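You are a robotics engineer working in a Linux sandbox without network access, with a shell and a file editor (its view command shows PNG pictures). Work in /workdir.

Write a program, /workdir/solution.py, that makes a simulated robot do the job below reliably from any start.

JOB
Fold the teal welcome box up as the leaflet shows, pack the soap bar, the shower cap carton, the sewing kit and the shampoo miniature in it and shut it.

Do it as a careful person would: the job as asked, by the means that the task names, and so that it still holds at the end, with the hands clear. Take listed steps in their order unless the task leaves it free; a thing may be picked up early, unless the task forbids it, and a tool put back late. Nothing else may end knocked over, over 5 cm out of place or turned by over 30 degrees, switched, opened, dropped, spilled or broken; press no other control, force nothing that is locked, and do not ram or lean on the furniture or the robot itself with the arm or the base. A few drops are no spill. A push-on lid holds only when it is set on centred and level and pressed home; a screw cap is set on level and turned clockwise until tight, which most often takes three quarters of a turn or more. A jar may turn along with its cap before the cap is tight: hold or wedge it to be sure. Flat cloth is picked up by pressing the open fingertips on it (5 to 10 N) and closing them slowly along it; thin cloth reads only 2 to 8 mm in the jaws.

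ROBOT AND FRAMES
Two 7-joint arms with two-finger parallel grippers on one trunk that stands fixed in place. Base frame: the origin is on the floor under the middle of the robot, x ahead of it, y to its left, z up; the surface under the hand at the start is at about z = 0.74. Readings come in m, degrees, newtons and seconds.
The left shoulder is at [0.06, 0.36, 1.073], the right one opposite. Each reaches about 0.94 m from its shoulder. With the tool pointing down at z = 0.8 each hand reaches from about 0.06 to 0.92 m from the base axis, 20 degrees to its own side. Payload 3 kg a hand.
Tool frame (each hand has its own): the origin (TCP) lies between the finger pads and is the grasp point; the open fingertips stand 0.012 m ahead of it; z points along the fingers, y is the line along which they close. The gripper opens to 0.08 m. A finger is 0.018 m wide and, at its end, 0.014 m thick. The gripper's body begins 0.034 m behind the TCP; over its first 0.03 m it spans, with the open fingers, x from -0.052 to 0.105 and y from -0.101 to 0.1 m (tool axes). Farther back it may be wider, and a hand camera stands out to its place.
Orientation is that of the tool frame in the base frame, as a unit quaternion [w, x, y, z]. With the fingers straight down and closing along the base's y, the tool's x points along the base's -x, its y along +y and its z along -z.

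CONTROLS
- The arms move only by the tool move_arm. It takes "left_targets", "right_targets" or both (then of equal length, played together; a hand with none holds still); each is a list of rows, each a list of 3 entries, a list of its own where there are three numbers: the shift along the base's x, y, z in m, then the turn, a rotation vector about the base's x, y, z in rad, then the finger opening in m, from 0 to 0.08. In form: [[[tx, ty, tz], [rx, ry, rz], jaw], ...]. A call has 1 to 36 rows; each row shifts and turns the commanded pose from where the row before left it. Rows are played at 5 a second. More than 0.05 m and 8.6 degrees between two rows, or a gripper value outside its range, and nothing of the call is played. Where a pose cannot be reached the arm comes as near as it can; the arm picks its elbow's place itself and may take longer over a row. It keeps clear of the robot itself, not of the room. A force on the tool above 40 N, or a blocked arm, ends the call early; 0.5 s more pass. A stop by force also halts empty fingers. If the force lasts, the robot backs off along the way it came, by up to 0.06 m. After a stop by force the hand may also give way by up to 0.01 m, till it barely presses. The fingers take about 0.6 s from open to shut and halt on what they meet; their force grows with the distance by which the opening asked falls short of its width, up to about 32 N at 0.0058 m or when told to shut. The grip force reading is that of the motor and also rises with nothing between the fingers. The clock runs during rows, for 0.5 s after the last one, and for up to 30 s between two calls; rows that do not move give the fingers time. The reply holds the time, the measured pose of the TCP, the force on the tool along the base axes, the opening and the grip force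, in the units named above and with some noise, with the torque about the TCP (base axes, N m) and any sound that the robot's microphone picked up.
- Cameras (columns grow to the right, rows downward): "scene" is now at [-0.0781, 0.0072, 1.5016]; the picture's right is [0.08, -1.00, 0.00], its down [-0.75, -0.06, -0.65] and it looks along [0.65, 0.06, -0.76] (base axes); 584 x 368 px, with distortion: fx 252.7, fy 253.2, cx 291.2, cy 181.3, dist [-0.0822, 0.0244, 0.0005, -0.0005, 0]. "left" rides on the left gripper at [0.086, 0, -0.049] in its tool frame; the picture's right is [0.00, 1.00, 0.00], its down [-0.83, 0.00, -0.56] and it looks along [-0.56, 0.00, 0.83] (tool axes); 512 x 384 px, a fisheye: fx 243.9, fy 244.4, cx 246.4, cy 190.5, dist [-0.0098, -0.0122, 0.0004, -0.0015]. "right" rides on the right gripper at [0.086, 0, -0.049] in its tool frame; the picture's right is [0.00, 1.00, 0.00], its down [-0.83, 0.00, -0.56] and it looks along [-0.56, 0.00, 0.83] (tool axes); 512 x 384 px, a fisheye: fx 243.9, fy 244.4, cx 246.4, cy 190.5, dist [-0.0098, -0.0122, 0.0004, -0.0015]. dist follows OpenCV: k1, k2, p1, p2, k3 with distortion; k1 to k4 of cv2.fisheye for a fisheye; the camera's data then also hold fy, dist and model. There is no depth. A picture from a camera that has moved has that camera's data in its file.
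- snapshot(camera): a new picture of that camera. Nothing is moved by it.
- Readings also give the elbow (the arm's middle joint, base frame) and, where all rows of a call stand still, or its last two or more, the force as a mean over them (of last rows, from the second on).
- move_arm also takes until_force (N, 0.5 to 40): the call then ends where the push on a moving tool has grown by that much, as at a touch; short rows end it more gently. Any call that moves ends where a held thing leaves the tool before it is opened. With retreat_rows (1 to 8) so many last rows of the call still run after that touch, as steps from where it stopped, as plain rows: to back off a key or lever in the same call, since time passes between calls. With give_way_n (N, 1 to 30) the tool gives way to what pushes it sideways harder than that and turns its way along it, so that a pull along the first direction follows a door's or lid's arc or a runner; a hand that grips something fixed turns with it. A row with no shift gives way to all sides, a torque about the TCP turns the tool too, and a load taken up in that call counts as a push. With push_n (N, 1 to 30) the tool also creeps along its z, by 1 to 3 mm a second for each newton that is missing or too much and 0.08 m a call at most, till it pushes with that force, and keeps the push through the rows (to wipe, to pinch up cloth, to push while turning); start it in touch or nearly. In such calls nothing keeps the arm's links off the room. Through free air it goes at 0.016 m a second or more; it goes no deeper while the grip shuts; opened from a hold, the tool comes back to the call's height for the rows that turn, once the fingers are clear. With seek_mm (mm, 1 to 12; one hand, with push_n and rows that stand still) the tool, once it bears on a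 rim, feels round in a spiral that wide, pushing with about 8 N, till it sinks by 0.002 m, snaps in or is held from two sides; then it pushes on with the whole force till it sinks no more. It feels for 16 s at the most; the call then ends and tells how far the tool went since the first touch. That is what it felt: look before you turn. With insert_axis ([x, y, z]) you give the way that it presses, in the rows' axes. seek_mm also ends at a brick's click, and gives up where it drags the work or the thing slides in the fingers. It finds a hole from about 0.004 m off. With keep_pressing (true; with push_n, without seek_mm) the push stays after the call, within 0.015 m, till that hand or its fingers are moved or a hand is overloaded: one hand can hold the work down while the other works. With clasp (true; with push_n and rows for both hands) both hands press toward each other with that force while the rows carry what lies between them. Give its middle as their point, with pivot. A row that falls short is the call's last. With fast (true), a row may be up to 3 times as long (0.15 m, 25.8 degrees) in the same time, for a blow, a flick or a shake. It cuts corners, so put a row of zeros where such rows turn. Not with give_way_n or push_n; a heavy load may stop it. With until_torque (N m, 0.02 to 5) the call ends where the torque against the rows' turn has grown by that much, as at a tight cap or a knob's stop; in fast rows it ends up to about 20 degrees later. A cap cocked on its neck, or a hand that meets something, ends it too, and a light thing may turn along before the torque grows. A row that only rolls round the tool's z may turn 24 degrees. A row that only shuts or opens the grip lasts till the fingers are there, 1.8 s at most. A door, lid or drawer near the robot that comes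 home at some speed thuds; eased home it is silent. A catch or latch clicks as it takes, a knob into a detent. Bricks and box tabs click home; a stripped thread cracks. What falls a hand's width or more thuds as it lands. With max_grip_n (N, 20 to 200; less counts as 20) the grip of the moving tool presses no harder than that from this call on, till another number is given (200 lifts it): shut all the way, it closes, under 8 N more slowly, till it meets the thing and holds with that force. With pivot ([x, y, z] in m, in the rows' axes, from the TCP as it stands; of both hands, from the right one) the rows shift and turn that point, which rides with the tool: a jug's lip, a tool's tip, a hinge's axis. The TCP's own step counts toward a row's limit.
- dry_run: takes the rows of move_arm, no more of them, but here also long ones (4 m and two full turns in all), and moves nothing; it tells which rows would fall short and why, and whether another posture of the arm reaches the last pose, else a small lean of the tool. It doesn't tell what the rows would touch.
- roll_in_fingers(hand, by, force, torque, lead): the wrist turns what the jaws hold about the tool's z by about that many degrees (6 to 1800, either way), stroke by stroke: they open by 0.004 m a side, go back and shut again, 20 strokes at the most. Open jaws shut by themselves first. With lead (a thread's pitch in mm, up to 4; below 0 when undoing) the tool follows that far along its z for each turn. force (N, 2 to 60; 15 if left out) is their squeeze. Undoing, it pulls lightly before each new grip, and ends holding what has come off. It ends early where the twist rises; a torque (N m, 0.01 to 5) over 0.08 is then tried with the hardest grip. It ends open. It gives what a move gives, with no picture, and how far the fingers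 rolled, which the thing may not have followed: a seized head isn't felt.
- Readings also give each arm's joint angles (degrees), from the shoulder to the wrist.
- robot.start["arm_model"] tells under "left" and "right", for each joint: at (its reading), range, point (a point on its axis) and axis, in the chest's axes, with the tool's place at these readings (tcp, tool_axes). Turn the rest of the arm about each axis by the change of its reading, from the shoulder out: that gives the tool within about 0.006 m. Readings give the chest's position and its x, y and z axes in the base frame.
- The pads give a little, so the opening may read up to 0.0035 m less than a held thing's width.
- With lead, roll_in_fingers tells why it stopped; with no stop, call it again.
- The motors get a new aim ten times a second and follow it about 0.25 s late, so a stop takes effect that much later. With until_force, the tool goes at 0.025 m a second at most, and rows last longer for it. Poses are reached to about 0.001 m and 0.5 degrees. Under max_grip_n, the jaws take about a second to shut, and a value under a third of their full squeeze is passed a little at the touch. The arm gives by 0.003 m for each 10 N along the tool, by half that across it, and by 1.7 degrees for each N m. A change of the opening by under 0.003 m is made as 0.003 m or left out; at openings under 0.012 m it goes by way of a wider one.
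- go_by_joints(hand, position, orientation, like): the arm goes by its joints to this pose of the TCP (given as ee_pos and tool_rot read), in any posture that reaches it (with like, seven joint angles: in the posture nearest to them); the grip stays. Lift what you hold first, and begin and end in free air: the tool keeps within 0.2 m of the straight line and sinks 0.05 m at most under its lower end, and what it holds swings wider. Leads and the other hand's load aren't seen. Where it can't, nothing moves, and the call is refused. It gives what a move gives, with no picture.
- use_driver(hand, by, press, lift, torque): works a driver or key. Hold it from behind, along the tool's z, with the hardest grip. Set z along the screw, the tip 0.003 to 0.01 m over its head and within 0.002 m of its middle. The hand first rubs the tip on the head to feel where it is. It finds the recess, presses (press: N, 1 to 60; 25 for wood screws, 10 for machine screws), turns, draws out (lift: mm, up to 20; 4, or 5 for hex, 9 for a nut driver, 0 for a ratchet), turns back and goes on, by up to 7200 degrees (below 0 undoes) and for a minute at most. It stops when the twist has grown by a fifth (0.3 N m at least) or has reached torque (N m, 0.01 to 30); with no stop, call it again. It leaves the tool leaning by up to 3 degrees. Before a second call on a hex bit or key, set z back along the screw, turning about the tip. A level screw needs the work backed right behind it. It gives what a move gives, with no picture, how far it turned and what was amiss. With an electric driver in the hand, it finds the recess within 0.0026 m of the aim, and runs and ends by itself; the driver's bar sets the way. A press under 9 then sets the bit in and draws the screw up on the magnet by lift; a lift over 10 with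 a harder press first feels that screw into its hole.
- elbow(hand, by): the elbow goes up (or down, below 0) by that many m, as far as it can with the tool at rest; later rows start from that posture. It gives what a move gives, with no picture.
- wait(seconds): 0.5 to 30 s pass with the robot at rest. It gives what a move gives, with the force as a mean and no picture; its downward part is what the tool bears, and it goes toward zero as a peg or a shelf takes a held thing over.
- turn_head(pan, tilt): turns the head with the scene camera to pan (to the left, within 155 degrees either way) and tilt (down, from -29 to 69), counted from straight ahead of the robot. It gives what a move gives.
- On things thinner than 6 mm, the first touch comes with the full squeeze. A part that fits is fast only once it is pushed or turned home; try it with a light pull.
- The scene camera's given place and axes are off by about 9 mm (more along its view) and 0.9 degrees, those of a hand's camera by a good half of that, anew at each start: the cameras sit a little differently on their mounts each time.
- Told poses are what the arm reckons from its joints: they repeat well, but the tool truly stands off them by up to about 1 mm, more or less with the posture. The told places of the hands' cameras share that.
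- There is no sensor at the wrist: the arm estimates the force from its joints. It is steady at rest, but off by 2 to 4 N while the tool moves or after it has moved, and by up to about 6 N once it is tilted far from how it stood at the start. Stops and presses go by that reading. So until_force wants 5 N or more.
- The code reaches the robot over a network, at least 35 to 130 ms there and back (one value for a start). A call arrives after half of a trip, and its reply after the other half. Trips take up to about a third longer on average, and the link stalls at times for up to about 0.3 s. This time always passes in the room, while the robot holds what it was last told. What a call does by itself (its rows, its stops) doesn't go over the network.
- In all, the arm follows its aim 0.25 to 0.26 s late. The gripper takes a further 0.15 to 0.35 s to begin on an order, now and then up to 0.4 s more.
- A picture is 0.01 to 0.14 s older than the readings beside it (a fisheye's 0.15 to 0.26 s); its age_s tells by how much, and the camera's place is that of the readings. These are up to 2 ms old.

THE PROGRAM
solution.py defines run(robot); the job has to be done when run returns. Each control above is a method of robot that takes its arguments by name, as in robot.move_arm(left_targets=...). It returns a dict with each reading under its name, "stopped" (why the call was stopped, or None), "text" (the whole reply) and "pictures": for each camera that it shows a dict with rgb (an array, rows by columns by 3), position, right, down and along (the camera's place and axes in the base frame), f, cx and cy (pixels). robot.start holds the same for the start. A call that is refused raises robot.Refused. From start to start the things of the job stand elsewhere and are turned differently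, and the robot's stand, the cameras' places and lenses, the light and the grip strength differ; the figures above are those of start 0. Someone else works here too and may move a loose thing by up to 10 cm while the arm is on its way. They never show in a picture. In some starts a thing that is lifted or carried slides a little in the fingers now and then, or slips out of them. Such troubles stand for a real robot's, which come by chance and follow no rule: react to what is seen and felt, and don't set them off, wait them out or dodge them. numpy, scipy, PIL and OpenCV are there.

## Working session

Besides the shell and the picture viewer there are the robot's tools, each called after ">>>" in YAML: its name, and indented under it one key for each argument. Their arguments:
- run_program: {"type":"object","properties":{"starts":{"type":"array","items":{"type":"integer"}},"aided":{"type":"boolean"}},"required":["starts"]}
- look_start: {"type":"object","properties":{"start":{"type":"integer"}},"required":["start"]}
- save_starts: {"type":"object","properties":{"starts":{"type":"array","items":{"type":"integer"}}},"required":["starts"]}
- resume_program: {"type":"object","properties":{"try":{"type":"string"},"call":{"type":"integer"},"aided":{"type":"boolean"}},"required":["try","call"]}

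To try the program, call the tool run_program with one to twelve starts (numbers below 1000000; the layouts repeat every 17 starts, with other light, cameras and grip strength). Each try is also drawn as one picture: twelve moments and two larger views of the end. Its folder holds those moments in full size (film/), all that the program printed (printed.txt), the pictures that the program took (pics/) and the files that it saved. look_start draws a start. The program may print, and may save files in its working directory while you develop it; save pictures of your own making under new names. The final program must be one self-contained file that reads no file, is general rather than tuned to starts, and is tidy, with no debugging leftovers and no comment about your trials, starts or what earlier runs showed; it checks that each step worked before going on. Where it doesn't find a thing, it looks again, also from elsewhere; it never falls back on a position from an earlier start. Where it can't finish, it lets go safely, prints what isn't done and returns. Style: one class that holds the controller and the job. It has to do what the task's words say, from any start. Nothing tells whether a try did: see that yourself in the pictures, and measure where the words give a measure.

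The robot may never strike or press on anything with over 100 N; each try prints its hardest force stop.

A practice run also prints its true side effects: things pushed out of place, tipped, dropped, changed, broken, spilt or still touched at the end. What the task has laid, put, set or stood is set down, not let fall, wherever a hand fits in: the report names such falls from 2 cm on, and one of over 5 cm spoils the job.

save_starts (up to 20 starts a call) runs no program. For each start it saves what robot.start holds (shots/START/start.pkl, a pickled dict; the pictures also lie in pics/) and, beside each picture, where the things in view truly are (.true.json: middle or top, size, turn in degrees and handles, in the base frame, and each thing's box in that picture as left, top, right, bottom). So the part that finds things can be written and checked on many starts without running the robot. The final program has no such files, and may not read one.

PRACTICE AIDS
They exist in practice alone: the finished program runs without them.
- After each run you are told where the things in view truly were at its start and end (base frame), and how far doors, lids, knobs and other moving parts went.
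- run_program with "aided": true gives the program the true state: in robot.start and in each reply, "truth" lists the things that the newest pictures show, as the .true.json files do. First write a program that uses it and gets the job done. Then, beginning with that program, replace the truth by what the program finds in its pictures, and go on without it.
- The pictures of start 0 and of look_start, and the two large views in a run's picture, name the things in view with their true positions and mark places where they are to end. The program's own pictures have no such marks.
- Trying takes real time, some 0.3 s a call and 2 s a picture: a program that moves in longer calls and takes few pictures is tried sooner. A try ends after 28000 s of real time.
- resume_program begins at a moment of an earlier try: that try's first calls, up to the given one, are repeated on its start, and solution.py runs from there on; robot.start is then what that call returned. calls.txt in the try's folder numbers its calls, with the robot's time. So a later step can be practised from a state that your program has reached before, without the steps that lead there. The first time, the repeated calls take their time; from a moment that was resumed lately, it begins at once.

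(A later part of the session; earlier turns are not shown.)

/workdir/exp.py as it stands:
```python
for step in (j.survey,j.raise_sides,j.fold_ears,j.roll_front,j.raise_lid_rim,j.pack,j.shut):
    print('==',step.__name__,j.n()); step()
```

```bash
cd /workdir; ls; wc -l solution.py dev.py fake.py exp.py; cat solution.py
```

```text
__pycache__
cal0.py
dev.py
exp.py
exp_all.py
exp_lid1.py
exp_lid2.py
exp_lid3.py
fake.py
geo.py
lay.py
lib.py
log.txt
mk.py
old_solution.py
pics
place.py
runs
shots
solution.py
start0
tile.py
  780 solution.py
   73 dev.py
   34 fake.py
    2 exp.py
  889 total
import contextlib
import itertools

import cv2
import numpy as np
from scipy import ndimage
from scipy.spatial.transform import Rotation

HANDS = ('left', 'right')
OTHER = {'left': 'right', 'right': 'left'}
SIGN = {'left': -1, 'right': 1}
TIP = 11.7
FINGER = 14.
HOVER = 130.
SHOULDER = np.array([60., 360])
FLIP = np.diag([1., -1, -1])
WORKPLACE = np.array([540., -190, 200])
MAP_CORNER, MAP_CELLS, CELL = np.array([150., -750]), (190, 280), 5.
HALF_BLANK = [(0, -148), (45, -148), (90, -146), (125, -109), (136, -89), (138, -30), (138, 30), (136, 103), (125, 141), (125, 188),
              (75, 240), (25, 240)]
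# Length, width, and the place in the box with the direction from which the thing is pushed there.
ITEMS = {'soap bar': (54, 37, (62, 1, 0)),
         'shower cap carton': (60, 36, (-62, 1, 180)),
         'sewing kit': (56, 36, (0, -19, -90)),
         'shampoo miniature': (54, 32, (0, 21, -90))}


def rot(axis, deg):
    return Rotation.from_euler(axis, deg, degrees=True).as_matrix()


def sin(a):
    return np.sin(np.radians(a))


def cos(a):
    return np.cos(np.radians(a))


def ray(a):
    return np.array([cos(a), sin(a)])


def unit(v):
    return np.array(v) / np.linalg.norm(v)


def wrap(a):
    return (a + 180) % 360 - 180


def mirrored(points):
    return list(points) + [(-x, y) for x, y in points[::-1]]


def placed(points, poses):
    """Box-frame points in the table plane, for each of a stack of box poses."""
    x, y = np.transpose(points)
    X, Y, a = np.moveaxis(np.asarray(poses, float), -1, 0)[..., None]
    return np.stack([X + x * cos(a) - y * sin(a), Y + x * sin(a) + y * cos(a)], -1)


def project(pic, points):
    x, y, z = np.moveaxis((points - pic['origin']) @ pic['axes'], -1, 0)
    k = pic['dist']
    if pic['model'] == 'fisheye':
        r = np.hypot(x, y) + 1e-9
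        t = np.minimum(np.arctan2(r, z), 1.6)
        scale = t * np.polyval([*k[3::-1], 1], t * t) / r
        u, v = x * scale, y * scale
    else:
        a, b = x / np.maximum(z, 1), y / np.maximum(z, 1)
        r2 = a * a + b * b
        scale = np.polyval([k[4], k[1], k[0], 1], np.minimum(r2, 2.5))
        u = a * scale + 2 * k[2] * a * b + k[3] * (r2 + 2 * a * a)
        v = b * scale + 2 * k[3] * a * b + k[2] * (r2 + 2 * b * b)
    return np.stack([pic['f'] * u + pic['cx'], pic['fy'] * v + pic['cy']], -1)


def sample(image, pixels):
    return cv2.remap(image, pixels.astype(np.float32), None, cv2.INTER_LINEAR)


class Job:
    """Lengths are in mm, angles in degrees. The box frame has x along the walls' length and y toward the lid."""

    def __init__(self, robot):
        self.robot = robot
        self.last = robot.start
        self.table = 740.4
        self.p, self.R = {}, {}
        self.jaw = {h: float(np.clip(self.width(h), 0, 80)) for h in HANDS}
        self.sync()
        self.box = None
        self.angle = {}
        self.seen = {}
        self.maps = {}

    # ---- readings

    def pos(self, h):
        return np.array(self.last[h + '_ee_pos']) * 1000

    def ori(self, h):
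        w, x, y, z = self.last[h + '_tool_rot']
        return Rotation.from_quat([x, y, z, w]).as_matrix()

    def force(self, h):
        return np.array(self.last[h + '_ft_force'])

    def width(self, h):
        return self.last[h + '_grip_width'] * 1000

    def squeeze(self, h):
        return self.last[h + '_grasp_force']

    def sync(self):
        for h in HANDS:
            self.p[h], self.R[h] = self.pos(h), self.ori(h)

    # ---- motion

    def play(self, tracks, step=30., turn=8., **options):
        """Plays {hand: [(position, rotation, jaw), ...]}, where None keeps a value, and tells whether it got to the end."""
        rows = {h: [] for h in tracks}
        now = {h: (self.p[h], self.R[h], self.jaw[h]) for h in tracks}
        for i in range(max(map(len, tracks.values()))):
            legs, n = {}, 1
            for h, track in tracks.items():
                goal = track[min(i, len(track) - 1)]
                goal = tuple(a if a is not None else b for a, b in zip(goal, now[h]))
                d = goal[0] - now[h][0]
                w = Rotation.from_matrix(goal[1] @ now[h][1].T).as_rotvec()
                legs[h], now[h] = (d, w, goal[2]), goal
                n = max(n, int(np.ceil(max(np.linalg.norm(d) / step, np.degrees(np.linalg.norm(w)) / turn) - 1e-6)))
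            for h, (d, w, jaw) in legs.items():
                rows[h] += [[(d / n / 1000).tolist(), (w / n).tolist(), float(jaw) / 1000]] * n
        for i in range(0, len(next(iter(rows.values()))), 36):
            self.last = self.robot.move_arm(**{h + '_targets': r[i:i + 36] for h, r in rows.items()}, **options)
            self.note()
            done = not self.last['stopped'] and 'out of reach' not in self.last['text']
            if not done:
                break
        for h in tracks:
            self.p[h], self.R[h], self.jaw[h] = now[h]
        if not done:
            self.sync()
        return done

    def follow(self, h, track, **options):
        if not self.play({h: track}, **options) or np.linalg.norm(self.pos(h) - self.p[h]) > 20:
            raise RuntimeError('the %s hand was stopped' % h)

    def shift(self, h, d, **options):
        return self.play({h: [(self.p[h] + np.array(d, float), None, None)]}, **options)

    def grip(self, h, jaw, **options):
        self.play({h: [(None, None, jaw)]}, **options)

    def wait(self, seconds):
        self.last = self.robot.wait(seconds=seconds)

    def arm(self, h, q):
        """Tool positions, rotations and Jacobians (m, rad) for a stack of postures."""
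        model, start = self.robot.start['arm_model'][h], self.robot.start
        R, t = np.tile(np.eye(3), (len(q), 1, 1)), np.tile(start['chest position'], (len(q), 1))
        axes, points = [], []
        for i in range(7):
            axes.append(R @ unit(model['axis'][i]))
            points.append(R @ model['point'][i] + t)
            turn = Rotation.from_rotvec(axes[i] * np.radians(q[:, i:i + 1] - model['at'][i])).as_matrix()
            R, t = turn @ R, np.einsum('nij,nj->ni', turn, t - points[i]) + points[i]
        p = R @ model['tcp'] + t
        J = np.stack([np.c_[np.cross(a, p - o), 0.3 * a] for a, o in zip(axes, points)], 2)
        return p, R @ np.transpose(model['tool_axes']), J

    def solve(self, h, q, p, R, rounds, free=np.ones(7)):
        for _ in range(rounds):
            at, M, J = self.arm(h, q)
            J = J * free
            miss = np.c_[p / 1000 - at, 0.3 * Rotation.from_matrix(R @ M.transpose(0, 2, 1)).as_rotvec()]
            step = np.einsum('nij,ni->nj', J, np.linalg.solve(J @ J.transpose(0, 2, 1) + 2e-4 * np.eye(6), miss[..., None])[..., 0])
            q = q + np.degrees(step) / np.maximum(1, 3 * np.abs(step).max(1, keepdims=True))
        return q, np.linalg.norm(miss, axis=1) * 1000

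    def posture(self, h, poses):
        """The joint angles at the first pose from which the arm follows all poses with the most room, and that room."""
        side = -SIGN[h]
        low, high = np.transpose(self.robot.start['arm_model'][h]['range'])
        p, R = poses[0][:2]
        bearing = np.degrees(np.arctan2(p[1] - side * SHOULDER[1], p[0] - SHOULDER[0]))
        out = np.arange(-20., 61, 10)
        roll = wrap(side * (np.degrees(np.arctan2(R[1, 0], R[0, 0])) - bearing) - 135) - 45
        q = np.array([[-side * bearing - o, 35, o, 120, o, 40, roll] for o in out])
        q, _ = self.solve(h, q, p, R, 14, np.arange(7) > 0)
        q[:, 6] = wrap(q[:, 6] + 45) - 45
        first, room = q, np.full(len(q), 30.)
        for goal, M in (pose[:2] for pose in poses):
            w = Rotation.from_matrix(M @ R.T).as_rotvec()
            n = int(max(np.linalg.norm(goal - p) / 60, np.linalg.norm(w) / 0.3)) + 1
            for k in np.arange(1, n + 1) / n:
                q, miss = self.solve(h, q, p + (goal - p) * k, Rotation.from_rotvec(w * k).as_matrix() @ R, 4)
                room = np.min([room, (q - low).min(1), (high - q).min(1), 20 + 0.4 * q[:, 5], 130 - abs(q[:, 4]), q[:, 3] - 25, 30 - 10 * miss], 0)
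            p, R = goal, M
        best = np.argmax(room - 0.1 * abs(out - 10))
        return first[best], room[best]

    def above(self, pose):
        return np.r_[pose[0][:2], max(pose[0][2], self.table + HOVER)], pose[1]

    def room(self, h, poses):
        return self.posture(h, [self.above(poses[0]), *poses])[1]

    def hover(self, h, *poses):
        """Up and across to above the first pose, in a posture that suits all of them."""
        (above, R), jaw = self.above(poses[0]), poses[0][2]
        joints, room = self.posture(h, [(above, R), *poses])
        self.shift(h, [0, 0, max(0, self.table + HOVER - self.p[h][2])], max_grip_n=200)
        x, y, z, w = Rotation.from_matrix(R).as_quat()
        try:
            self.last = self.robot.go_by_joints(hand=h, position=(above / 1000).tolist(), orientation=[w, x, y, z], like=joints.tolist())
        except self.robot.Refused as why:
            raise RuntimeError(why)
        self.note()
        self.posed(h, joints, room)
        self.p[h], self.R[h] = above, R
        if self.last['stopped']:
            self.sync()
            raise RuntimeError('the %s hand was stopped on its way' % h)
        if jaw is not None and abs(jaw - self.jaw[h]) > 1:
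            self.grip(h, jaw)

    def travel(self, h, *poses):
        self.hover(h, *poses)
        self.follow(h, poses[:1], step=20)

    def park(self, h):
        home = np.array([450., -SIGN[h] * 510, self.table + 240])
        if np.linalg.norm(self.pos(h) - home) > 10:
            self.hover(h, (home, rot('z', -SIGN[h] * 100) @ FLIP, 80))

    # ---- box frame

    def world(self, x, y, z):
        return np.r_[self.box[:2], self.table] + rot('z', self.box[2]) @ np.array([x, y, z], float)

    def local(self, p):
        return rot('z', self.box[2]).T @ (p - np.r_[self.box[:2], self.table])

    def at(self, xyz, az, lean=0., spin=0., inward=0., jaw=None):
        """Fingers down with the hand's top leaning toward az, where spin 0 has the camera. The point of the fingertips' plane that lies
        `inward` of the tool's axis, away from az, comes to xyz."""
        leaning = rot('z', self.box[2] + az) @ rot('y', lean)
        return self.world(*xyz) - leaning @ [-inward, 0, -TIP], leaning @ rot('z', spin) @ FLIP, jaw

    # ---- seeing

    def picture(self, camera):
        pic = dict(self.robot.snapshot(camera=camera)['pictures'][camera])
        pic.update(origin=np.array(pic['position']) * 1000, axes=np.transpose([pic['right'], pic['down'], pic['along']]))
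        return pic

    def view(self, h, xy, side=180, height=160, aside=0):
        """Brings the hand's camera over xy, on the given side of the hand."""
        xy = xy + 45 * ray(side) + aside * ray(side + 90)
        for k in range(0, 241, 30):
            pose = np.r_[xy + k * unit([580, -SIGN[h] * 420] - xy), self.table + height], rot('z', side) @ FLIP, 80
            if self.room(h, [pose]) > 8 and np.linalg.norm((pose[0] - self.pos(OTHER[h]))[:2]) > 240:
                with contextlib.suppress(RuntimeError):
                    self.hover(h, pose)
                    return self.picture(h)
        raise RuntimeError('the %s camera could not be brought over the work' % h)

    def locate(self, h, *names):
        raise NotImplementedError

    def chart(self, pic, pose):
        """Maps the distances to the table's edge, to whatever lies on it and to what stands at its rim; pic shows the blank at pose."""
        grid = MAP_CORNER + CELL * np.moveaxis(np.indices(MAP_CELLS), 0, -1)
        rgb = sample(pic['rgb'], project(pic, np.dstack([grid + pose[:2] - self.box[:2], np.full(MAP_CELLS, self.table)]))) + 1.
        warmth = (rgb[..., 0] - rgb[..., 2]) / rgb.sum(2)
        blank = np.zeros(MAP_CELLS, np.uint8)
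        cv2.fillPoly(blank, [np.int32((placed(mirrored(HALF_BLANK), self.box) - MAP_CORNER)[:, ::-1] / CELL + 0.5)], 1)
        gap = ndimage.distance_transform_edt(1 - blank) * CELL
        near = (gap > 15) & (gap < 60)
        wood = ndimage.binary_opening((warmth > 0.62 * np.median(warmth[near])) & (rgb.sum(2) > 0.5 * np.median(rgb.sum(2)[near])), iterations=3)
        labels = ndimage.label(wood | (gap < 12))[0]
        wood &= labels == labels[blank > 0][0]
        table = np.zeros(MAP_CELLS, np.uint8)
        cv2.fillConvexPoly(table, cv2.convexHull(np.int32(np.argwhere(wood)[:, ::-1])), 1)
        things = ndimage.binary_opening((table > 0) & ~wood & (gap > 12), iterations=5)
        labels = ndimage.label(things)[0]
        tall = things & np.isin(labels, labels[ndimage.binary_dilation(table == 0, iterations=3, border_value=1)])
        for name, free in (('edge', ndimage.binary_erosion(table, iterations=4)), ('things', ~things), ('tall', ~tall)):
            self.maps[name] = CELL * (ndimage.distance_transform_edt(free) - ndimage.distance_transform_edt(~free))

    def crowding(self, name, points, poses, margin):
        """How far the worst of the box-frame points falls short of the margin in a map, for each of the box poses."""
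        cells = np.clip(np.int32((placed(points, poses) - MAP_CORNER) / CELL + 0.5), 0, np.subtract(MAP_CELLS, 1))
        return np.maximum(0, margin - self.maps[name][cells[..., 0], cells[..., 1]].min(-1))

    # ---- handling card

    def hold(self, h, xy, az, lean=30, jaw=70, force=26, z=3):
        """Presses the card on the table with the fingertips' outer edges."""
        self.travel(h, self.at((*xy, z + 9), az, lean, 0, -8.7, jaw))
        self.play({h: [self.at((*xy, z - 4), az, lean, 0, -8.7)]}, step=2)
        for _ in range(6):
            miss = self.force(h) - [0, 0, force]
            if np.linalg.norm(miss) < 4:
                break
            self.shift(h, np.clip(miss * [0.25, 0.25, 0.33], -5, 5), step=2)

    def release(self, h, height=80):
        self.play({h: [(self.pos(h) + [0, 0, 2], None, None)]}, step=6)
        self.shift(h, [0, 0, height])

    def fold_panel(self, h, hinge, az, length, start, angle, push):
        """One finger pins the card behind the crease while the other's pad takes the panel from start to angle."""
        out = np.r_[ray(az), 0]
        flat = start < 5
        start *= not flat
        crease = heel = min(64, (76 if flat else 89 if start < 40 else 82) - length * cos(start))
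        overlap = 1.7 if flat else min(length * sin(start) - 2, 11)
        jaw = heel + length - FINGER if flat else 80
        level, bias = 0, np.array([0., 0, -7])
        self.trace = []

        def brush(r, z):
            return self.at(np.r_[hinge, z + FINGER * sin(4)] + out * r, az, 4, spin, -jaw / 2, jaw)

        def pose(lean, width, load=1.):
< truncated lines 362-491 >
...         if not tries_left:
                raise RuntimeError('the box could not be brought to a handy place')
            route = self.route(s, goal)
            while len(route) > 8 and max(self.room(h, track(spin)) for spin in (90, -90)) < 4:
                route = route[:-3]
            poses = max(track(90), track(-90), key=lambda poses: self.room(h, poses))
            self.travel(h, poses[0][:2] + (36,), *poses)
            self.grip(h, 0, max_grip_n=20)
            if 1.2 < self.width(h) < 5 and self.play({h: poses}, step=15, turn=5):
                self.box = route[-1]
            self.grip(h, 36)
            self.locate(h, 'left side', 'right side')

    def fold_ear(self, h, s, t, angle):
        """Sweeps an ear round its crease with the shut fingers; s and t are the signs of its x and y."""
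        def pose(a, z):
            face = np.clip(a + 25, -10, 120)
            az = np.degrees(np.arctan2(t * sin(face), s * cos(face)))
            return self.at((s * (97.5 - 40 * sin(a)), t * (56 + 40 * cos(a)), z), az, np.interp(a, [0, 90], [8, 15]), 0, 0, 0)

        sweep = [pose(a, np.interp(a, [-10, 70, angle], [9, 16, 7])) for a in np.linspace(-65, angle, 26)]
        self.travel(h, *sweep[::5])
        self.follow(h, sweep, step=8)
        self.wait(10)
        self.follow(h, [pose(a, 7) for a in np.linspace(angle, 50, 6)[1:]] + [pose(50, 70)], step=12)

    def front(self, q, lean, inward, jaw):
        """A pose at the front wall's middle, jaws across it; q is the distance out from its crease and the height."""
        return self.at((0, -59.2 - q[0], q[1]), -90, lean, self.front_spin, inward, jaw)

    def face(self, wall, bend, s, top=None):
        """The point of the inner wall's outer face at s from its crease, for the front wall's angle and the bend beyond it."""
        top = max(bend / 2, bend - 14) if top is None else top
        return [0, 1.5] + 41 * ray(wall) + 6.9 * ray(wall + top) + s * ray(wall + bend) + 1.5 * ray(wall + bend - 90)

    def break_front(self):
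        """With the base held down, a leaning pad lifts the kinked front by its edge, so that the lowest crease gives."""
        wall, bend = self.angle['front wall'], self.angle['wall top'] + self.angle['inner wall']
        overlap = min(45.8 * sin(bend) - 3, 18)

        def lift(more_wall, more_bend, lean, spent, gap):
            a, b = wall + more_wall, bend + more_bend
            return self.front(self.face(a, b, 38.9, bend + more_bend / 2) - (overlap - spent) * ray(max(90 - lean, a + b)) + [gap, 0], lean, -20, 40)

        rise = [lift(*row) for row in ((0, 0, 10, 0, 8), (0, 0, 10, 0, -2), (7, 9, 18, 1, -2), (14, 18, 25, 2, -1.5), (25, 18, 25, 2, -1),
                                       (40, 18, 25, 0, 0), (58, 18, 25, -4, 0))]
        self.hold('right', (0, 35), 90, jaw=40)
        self.travel('left', *rise[::3])
        for k, pose in enumerate(rise[1:]):
            self.follow('left', [pose], step=4)
            self.log('lift %d' % k, 'left')
        self.wait(6)
        self.follow('left', [lift(40, 14, 25, 0, 0), lift(25, 8, 25, 0, 12)], step=6)
        self.release('right')

    def raise_front(self):
        """Pushes the front up with the back of a finger, then lays the inner wall over with the fingertips."""
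        h = 'left'
        wall, bend = self.angle['front wall'], self.angle['wall top'] + self.angle['inner wall']

        def behind(wall, bend, lean, gap=0):
            return self.front(self.face(wall, bend, 38.9) - 8 * ray(max(90, wall + bend)) + [gap, 0], lean, 20.5, 13)

        rise = [behind(wall, bend, 15, 12), behind(wall + 10, bend + 12, 15), behind(max(wall + 10, 70), bend + 20, 18), behind(88, 50, 20),
                behind(92, 55, 22)]
        self.hover(h, *rise[::2], self.front((-4, 6), -12, 0, 0))
        self.hold('right', (0, 88), 90)
        self.follow(h, rise[:1], step=20)
        self.follow(h, rise, step=5)
        self.log('up', h)
        self.follow(h, [self.front(self.face(91, bend, 33, top) - [0, down], 89 - bend, 20.5, 13)
                        for top, bend, down in ((42, 68, 1), (50, 78, 3), (58, 88, 5))], step=3)
        self.log('flat', h)
        for bend, s, lean, down, clear in ((86, 21, 2, 0, 14), (92, 23, 10, 0, 14), (105, 25, 10, 1, 7), (120, 28, 8, 1, 4),
                                           (135, 31, 4, 1, 3), (142, 36, 0, 1, 3)):
            q = self.face(91, bend, s, 90)
            jaw = (clear - q[0]) / cos(lean)
            self.pinch(q - [0, down], lean, jaw / 2, jaw)
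            self.log('pinch %d' % bend, h)
            if bend == 120:
                self.release('right')
                self.park('right')

    def pinch(self, q, lean, inward, jaw):
        """A step of the fingers at the front, with time for the jaws to follow."""
        track = [self.front(q, lean + d, inward, jaw) for d in (0.1, -0.1, 0.1, 0)]
        if not any(self.play({'left': track}, step=3, max_grip_n=20) for _ in range(2)):
            raise RuntimeError('the fingers were stopped at the front wall')

    def lock_front(self):
        """Pinches the inner wall shut at its foot, then pushes it down until its tabs click into the slots."""
        h = 'left'
        for jaw in (26, 22, 18, 14, 10, 0):
            self.pinch((1.5 - max(jaw, 10), 5.5), 0, max(jaw, 10) / 2, jaw)
        self.log('shut', h)
        for jaw in (13, 16):
            self.pinch((-3.4, 5.5), 0, 0, jaw)
        self.pinch((-3.4, 12), 0, 0, 16)
        self.pinch((-3.4, 12), 0, 0, 0)
        self.log('again', h)
        for z, lean in ((6, 0), (5, -4), (4, -8), (3, -12), (2, -15)):
            self.pinch((-3.4, z), lean, 0, 0)
            self.log('push %d' % z, h)
            if 'click' in self.last['text']:
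                break
        self.play({h: [self.front((-3.4, 11), 0, 0, 0)]}, step=3)
        self.grip(h, 45)

    # ---- the job

    def survey(self):
        for h in HANDS:
            self.park(h)
        pic = self.picture('scene')
        self.find_box(pic)
        pose = self.box.copy()
        self.calibrate('right')
        self.chart(pic, pose)

    def raise_sides(self):
        def hindrance(h, side):
            s = SIGN[side]
            room = max(self.room(h, [self.at((43 * s, 0, 3), 90 - 90 * s, lean, spin, 45) for lean in (2, -33)]) for spin in (90, -90))
            return (self.crowding('edge', [(160 * s, 0)], self.box, 15) + self.crowding('things', [(170 * s, 0)], self.box, 20)
                    + self.crowding('tall', [(207 * s, 32), (207 * s, -32), (96 * s, 115), (96 * s, -115)], self.box, 40)
                    + 3 * max(0, 12 - room) + 8 * (h == 'left') - 10 * self.angle[side + ' side'] - s)

        todo = list(SIGN)
        while todo:
            h, side = min(itertools.product(HANDS, todo), key=lambda choice: hindrance(*choice))
            print('choice', h, side, {c: round(hindrance(*c)) for c in itertools.product(HANDS, todo)})
            s = SIGN[side]
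            todo.remove(side)
            self.park(OTHER[h])
            self.set_panel(h, [side + ' side'], 91, (96.5 * s, 0), 90 - 90 * s, 41.2, push=4)
            self.park('left')
            self.slide(s, self.workplace(-s * len(todo)))
        self.park('right')
        self.calibrate('left')
        self.park('left')

    def fold_ears(self):
        for h, end, t, angle, y in (('right', 'back', 1, 122, -128), ('left', 'front', -1, 124, 140)):
            names = {'%s %s ear' % (side, end): s for side, s in SIGN.items()}
            self.hold(OTHER[h], (0, y), -90 * t)
            for more in (0, 5, 10, None):
                todo = [name for name in names if self.angle[name] < (78 if t > 0 else 83)]
                if not todo:
                    break
                if more is None:
                    raise RuntimeError('the %s does not stay in' % todo[0])
                for name in todo:
                    self.fold_ear(h, names[name], t, angle + more)
                self.locate(h, *todo)
            if t > 0:
                self.release(OTHER[h])

    def roll_front(self):
        self.front_spin = min((90, -90), key=lambda spin: cos(self.box[2] - 90 + spin))
        self.set_panel('left', ['inner wall', 'wall top'], 18, (0, -100.2), -90, 45.8)
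        self.release('right')
        for tries_left in range(4, -1, -1):
            if self.angle['front wall'] > 15:
                break
            if not tries_left:
                raise RuntimeError('the front wall does not rise')
            self.hover('left', self.front((110, 130), 6, 0, 40))
            self.break_front()
            self.locate('left', 'front wall', 'wall top', 'inner wall')
        self.raise_front()
        self.lock_front()
        self.locate('left', 'front wall', 'wall top', 'inner wall')
        if self.angle['wall top'] < 76 or self.angle['front wall'] < 84:
            raise RuntimeError('the tabs did not lock')
        self.park('left')

    def raise_lid_rim(self):
        self.locate('right')
        for side, s in SIGN.items():
            self.set_panel('right', [side + ' lid wing'], 93, (92.5 * s, 165), 90 - 90 * s, 32.2)
        self.set_panel('right', ['lid flap'], 55, (0, 208.4), 90, 31.6)
        self.park('right')

    def pack_item(self, name):
        """Takes a thing by its width, sets it down where the fingers fit and pushes it on to its place."""
        _, width, (x, y, az) = ITEMS[name]
        spot = np.array([x, y]) - 19 * ray(az)

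        def grasp(z, jaw=None):
            return np.r_[item[:2], self.table + z + TIP], rot('z', item[2] + flip) @ FLIP, jaw

        def inside(back, z, jaw=None):
            return self.at((*(spot - back * ray(az)), z), az, 0, spin, 0, jaw)

        self.park('right')
        item = self.seek(name)
        options = {}
        for h, flip, spin in itertools.product(HANDS, (0, 180), (90, -90)):
            turn = abs(wrap(self.box[2] + az + spin - item[2] - flip))
            options[h, flip, spin] = self.room(h, [grasp(10), inside(0, 10)]) - turn / 30 + 15 * (h == 'left')
        h, flip, spin = max(options, key=options.get)
        self.park(OTHER[h])
        self.hover(h, grasp(50, width + 22), grasp(10), inside(0, 10))
        for _ in range(4):
            self.follow(h, [grasp(50)])
            before, item = item, self.spot(self.picture(h), name)
            if item is None:
                raise RuntimeError('the %s is gone' % name)
            item[2] = before[2] + wrap(2 * (item[2] - before[2])) / 2
            if np.linalg.norm(item[:2] - before[:2]) < 6:
                break
        self.follow(h, [grasp(50), grasp(28)])
        self.follow(h, [grasp(9.5)], step=3, until_force=10)
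        self.grip(h, 0, max_grip_n=20)
        self.log('grasp', h)
        if abs(self.width(h) - width) > 5:
            raise RuntimeError('the %s was missed' % name)
        end = inside(0, 57.5)
        way = end[0][:2] - item[:2]
        near = item[:2] + way * max(0, 1 - 170 / np.linalg.norm(way))
        self.follow(h, [grasp(38), (np.r_[near, self.table + 38 + TIP], end[1], None), (np.r_[near, end[0][2]], None, None), end], step=20)
        self.play({h: [inside(0, 24)]}, step=5, until_force=8)
        self.log('over', h)
        self.play({h: [inside(0, 7.5)]}, step=1.5, until_force=6)
        self.log('down', h)
        self.grip(h, width + 7)
        behind = width / 2 + FINGER + 3
        self.follow(h, [inside(0, 30)], max_grip_n=200)
        self.follow(h, [inside(behind + 5, 30, 0)], step=8)
        self.follow(h, [inside(behind + 5, 9), inside(behind - 21, 9), inside(behind - 15, 9), inside(behind - 15, 70)], step=5)
        self.log('pushed', h)

    def pack(self):
        for name in ITEMS:
            self.pack_item(name)
        self.park('right')
        self.locate('left')

    def shut(self):
        """The left hand holds the front while the right raises the lid by its flap and pushes it over. With the right's rear finger as a
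        stop behind the box, the left tucks the flap in; its spring then keeps the lid shut."""
        h = 'right'

        def lid(t, r, above=0.):
            bend = max(min(t / 2, 10), t - 90)
            return [59.1, 1.5] + 40.9 * ray(t - bend) + r * ray(t) + above * ray(t - 90)

        def clamp(t, flap, jaw=None):
            return self.at((0, *(lid(t, 108.4) + 12 * ray(t + flap))), 90, 90 - t - flap, spin, 0, jaw)

        def push(t):
            if t < 72:
                return self.at((0, *(lid(t, 109.9, 1.5) - 20 * ray(72))), 90, 37, spin, 40, 52)
            if t < 143:
                return self.at((0, *lid(t, np.interp(t, [72, 100, 143], [90, 85, 56]), 1.5)), 90, 37, spin, 40, 52)
            return self.at((0, *lid(t, 42, 1.5)), 90, 37, spin, 26, 52)

        def pivot(lean):
            return self.at((0, 61.6, 27), 90, lean, spin, -26, 52)

        def tuck(y, z):
            return self.at((0, y, z), -90, 45, 0, 8.7, 50)

        def path():
            return [clamp(0, 75, 40), clamp(65, 62), push(30), push(90), push(160), pivot(22)]

        rooms = {}
        for spin in (90, -90):
            rooms[spin] = self.room(h, path())
        spin = max(rooms, key=rooms.get)
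        self.hold('left', (0, -56), -90, lean=45, jaw=50, force=20, z=45)
        self.travel(h, *path())
        self.grip(h, 0, max_grip_n=20)
        self.follow(h, [clamp(t, 75 - t / 5) for t in range(5, 66, 5)])
        self.wait(8)
        self.follow(h, [clamp(t, 62) for t in range(60, 29, -5)])
        self.grip(h, 52)
        self.shift(h, self.ori(h) @ [0, 0, -35])
        p, R, _ = push(30)
        p = p + rot('z', self.box[2]) @ [0, 25, 0]
        self.follow(h, [(p + [0, 0, 80], R, None), (p, R, None)])
        self.follow(h, [push(t) for t in (*range(30, 143, 4), 145, 148)])
        self.log('over')
        self.release('left', 0)
        self.follow('left', [tuck(-90, 75), tuck(-90, 100)])
        self.follow(h, [push(t) for t in (152, 156, 158)])
        self.follow('left', [tuck(-74, 95), tuck(-59, 79)], step=10)
        self.follow('left', [tuck(-56.5, 76), tuck(-48.5, 69.5), tuck(-42.7, 67.6), tuck(-38.5, 67.6)], step=2)
        self.log('tucked')
        self.play({h: [pivot(lean) for lean in (35, 33, 31, 29)], 'left': [tuck(-39, 64.6), tuck(-39.5, 62.6)]})
        self.log('down')
        self.follow('left', [tuck(-50, 62.6)], step=2)
        self.follow('left', [tuck(-110, 115)])
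        self.follow(h, [pivot(lean) for lean in (27, 25, 23)])
        self.log('lid', h)
        self.shift(h, rot('z', self.box[2]) @ [0, 5, 16], step=2)
        self.log('off', h)
        self.park(h)
        self.hold('left', (0, -59), -90, lean=0, force=12, z=45)
        self.log('pressed', 'left')
        self.release('left')
        self.locate('left', 'back wall', 'lid')
        self.park('left')

    def note(self):
        pass

    def log(self, *a):
        pass

    def posed(self, *a):
        pass


def run(robot):
    import sys
    sys.path.insert(0, '/workdir')
    import dev
    dev.main(Job, robot)
```

```bash
cd /workdir; cat dev.py; cat exp.py; cat fake.py
```

```text
import numpy as np, traceback, pickle, time, builtins, os
from lib import rz
np.set_printoptions(precision=1, suppress=True, linewidth=160)
AB={'left side':'LS','right side':'RS','left front ear':'lfe','right front ear':'rfe','left back ear':'lbe','right back ear':'rbe','front wall':'FW','wall top':'WT','inner wall':'IW','back wall':'BW','lid':'LID','left lid wing':'lw','right lid wing':'rw','lid flap':'FLAP'}
PIV={'right side':(96.5,0),'left side':(-96.5,0),'back wall':(0,59.1),'front wall':(0,-59.2),'':(0,0)}
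def named(truth): return {t['name'].replace('teal welcome box','').strip():t for t in truth}
def pose_of(T):
    A=[];P=[]
    for n,q in PIV.items():
        if n in T: A.append(q); P.append(np.array(T[n].get('pivot',T[n]['centre'])[:2])*1000)
    if len(A)<2 and '' not in T: return None
    A=np.array(A);P=np.array(P); yaw=T['']['yaw'] if '' in T else 0
    if len(A)>2 or '' not in T:
        a=A-A.mean(0); p=P-P.mean(0); yaw=np.degrees(np.arctan2((a[:,0]*p[:,1]-a[:,1]*p[:,0]).sum(),(a*p).sum()))
    return np.r_[(P-A@rz(yaw)[:2,:2].T).mean(0),yaw]
def make(Job):
    class Dev(Job):
        def note(s):
            for l in s.last['text'].split('\n'):
                if l and not l.startswith(('time_s','left_','right_','chest','head','left joints','right joints','stops so')) and 'changed by as much' not in l: print('   !',s.n(),l[:130])
        def posed(s,h,q,room):
            got=np.array(s.last[h+'_joint angles'])
            if room<12 or abs(got-q).max()>25: print('   posture',s.n(),[f.name for f in traceback.extract_stack()[-5:-2] if f.name not in('travel','<module>')],h,q.round(),'room %.0f'%room,got.round())
        def n(s): return '#%d'%(s.n0+s.robot._c[0])
        def picture(s,cam):
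            pic=Job.picture(s,cam); s.T=named(s.robot.reply.get('truth',[])); s.pic=pic; return pic
        def more(s,names):
            for cam in ('scene','left','right'):
                if cam!=s.cam and (pose_of(s.T) is None or any(n not in s.T for n in names)): s.T={**named(s.robot.snapshot(camera=cam)['truth']),**s.T}
        def keep(s,kind,**k):
            with open('looks.pkl','ab') as f: pickle.dump(dict(kind=kind,n=s.n(),pic=s.pic,T=s.T,box=None if s.box is None else s.box.copy(),angle=dict(s.angle),known=dict(s.known),**k),f)
        def show(s,tag):
            b=pose_of(s.T); ch={a:s.T[n]['now'] for n,a in AB.items() if n in s.T and abs(s.T[n]['now']-s.shown.get(a,0))>1.4}; s.shown.update(ch)
            print(s.n(),tag,'|',b if b is None else '%.0f,%.0f,%.0f'%tuple(b),' '.join('%s=%.0f'%c for c in ch.items()))
        def take(s,h,names,kind):
            s.cam=h; s.more(names); s.known.update({n:s.T[n]['now'] for n in AB if n in s.T}); s.keep(kind,h=h,names=names)
            s.box=pose_of(s.T); s.angle.update({n:s.T[n]['now'] for n in AB if n in s.T})
            for n in names:
                if n not in s.T: s.angle[n]=86 if 'ear' in n or len(names)!=2 and s.angle[n]>5 else s.angle[n] if len(names)==2 else 14; print('   unseen',n)
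            pass; s.show(kind+' '+','.join(AB[n] for n in names)+' '+' '.join(getattr(s,'trace',[]))); s.trace=[]
        def find_box(s,pic): s.take('scene',(),'find')
        def calibrate(s,h):
            for side,aside,z in ((120,-50,170),(270,-50,200),(190,50,160)):
                s.view(h,s.box[:2],side if h=='right' else 360-side,z,aside*(1 if h=='right' else -1)); s.take(h,(),'cal')
        def locate(s,h,*names):
            s.view(h,s.world(0,0,0)[:2] if not any('lid ' in n for n in names) else s.world(0,100,0)[:2]); s.take(h,names,'locate')
        def spot(s,pic,name):
            s.cam='left'; s.keep('item',name=name); s.more([name])
            if name not in s.T: return None
            t=s.T[name]; print(s.n(),name,t['centre'],t['yaw'],t['tilt']); return np.array([t['centre'][0]*1000,t['centre'][1]*1000,t['yaw']])
        def seek(s,name):
            s.view('left',np.array([600.,200]),height=200); return s.spot(s.pic,name)
        def log(s,tag,h=None):
            B=rz(s.box[2]); out=''
            for k in ([h] if h else ('left','right')):
                out+=' %s %s F%s w%.1f g%.0f'%(k[0].upper(),s.local(s.pos(k)+s.ori(k)@[0,0,11.7]),np.int32(np.round(B.T@s.force(k))),s.width(k),s.squeeze(k))
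            s.T=named(s.robot.snapshot(camera='scene').get('truth',[])); s.show(tag+out)
    return Dev
class Count:
    def __init__(s,r): s._r=r; s._c=[0]; s.start=r.start; s.Refused=r.Refused
    def __getattr__(s,k):
        f=getattr(s._r,k)
        def g(**kw): s._c[0]+=1; s.reply=f(**kw); return s.reply
        return g
def main(Job,robot):
    f=open('log.txt','w'); p=builtins.print
    def pr(*a,**k): p(*a,**k,file=f); f.flush()
    builtins.print=pr
    j=make(Job)(Count(robot)); j.shown={}; j.n0=0; j.angle={n:0 for n in AB}; j.known=dict(j.angle); t0=time.time()
    import traceback
    try: exec(open('/workdir/exp.py').read(),dict(j=j,np=np,**{k:v for k,v in Job.__init__.__globals__.items() if k not in('np',)}))
    except Exception as e: print(repr(e),[(f.name,f.lineno) for f in traceback.extract_tb(e.__traceback__)[1:]])
    print('end',j.n(),j.last['time_s'],'real %.0f'%(time.time()-t0)); builtins.print=p
for step in (j.survey,j.raise_sides,j.fold_ears,j.roll_front,j.raise_lid_rim,j.pack,j.shut):
    print('==',step.__name__,j.n()); step()
"""Dry check of exp.py against a robot that only follows its rows."""
import pickle,numpy as np,sys,lib,dev,solution,lay,os
from scipy.spatial.transform import Rotation as Rot
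N=int(sys.argv[1]) if len(sys.argv)>1 else 9
class F:
    Refused=RuntimeError
    def __init__(s):
        s.start=pickle.load(open(f'shots/{N}/start.pkl','rb')); s.d=dict(s.start); s.d['text']='';s.d['stopped']=None
        s.d['truth']=list(lay.things(N).values())
    def move_arm(s,**k):
        s.d=dict(s.d)
        for h in('left','right'):
            for t,w,j in k.get(h+'_targets',[]):
                assert np.linalg.norm(t)<=.05 and np.degrees(np.linalg.norm(w))<=8.6 and 0<=j<=.08,(t,w,j)
                s.d[h+'_ee_pos']=list(np.add(s.d[h+'_ee_pos'],t)); s.d[h+'_tool_rot']=lib.R2q(Rot.from_rotvec(w).as_matrix()@lib.q2R(s.d[h+'_tool_rot'])); s.d[h+'_grip_width']=max(j,s.least); s.d[h+'_grasp_force']=10; s.d[h+'_ft_force']=[0,0,25]
        return s.d
    least=0.0027
    def go_by_joints(s,hand,position,orientation,like):
        s.d=dict(s.d); s.d[hand+'_ee_pos']=position; s.d[hand+'_tool_rot']=orientation; s.d[hand+'_joint angles']=like; return s.d
    def __getattr__(s,k): return lambda **kw: s.d
f=F(); make=dev.make
def make2(Job):
    D=make(Job)
    class E(D):
        def take(s,h,names,kind):
            if s.box is None: s.box=dev.pose_of(s.T)
            for n in names: s.angle[n]=14 if s.angle[n]<5 and 'ear' not in n and len(names)<3 else 92
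            print(s.n(),kind,names,s.box)
        def keep(s,*a,**k): pass
        def pack_item(s,n): f.least=0.035; D.pack_item(s,n); f.least=0.0027
    return E
dev.make=make2
dev.main(solution.Job,f)
L=open('log.txt').read().split('\n'); print('\n'.join([l for l in L if 'posture' in l]+L[-3:]))
```

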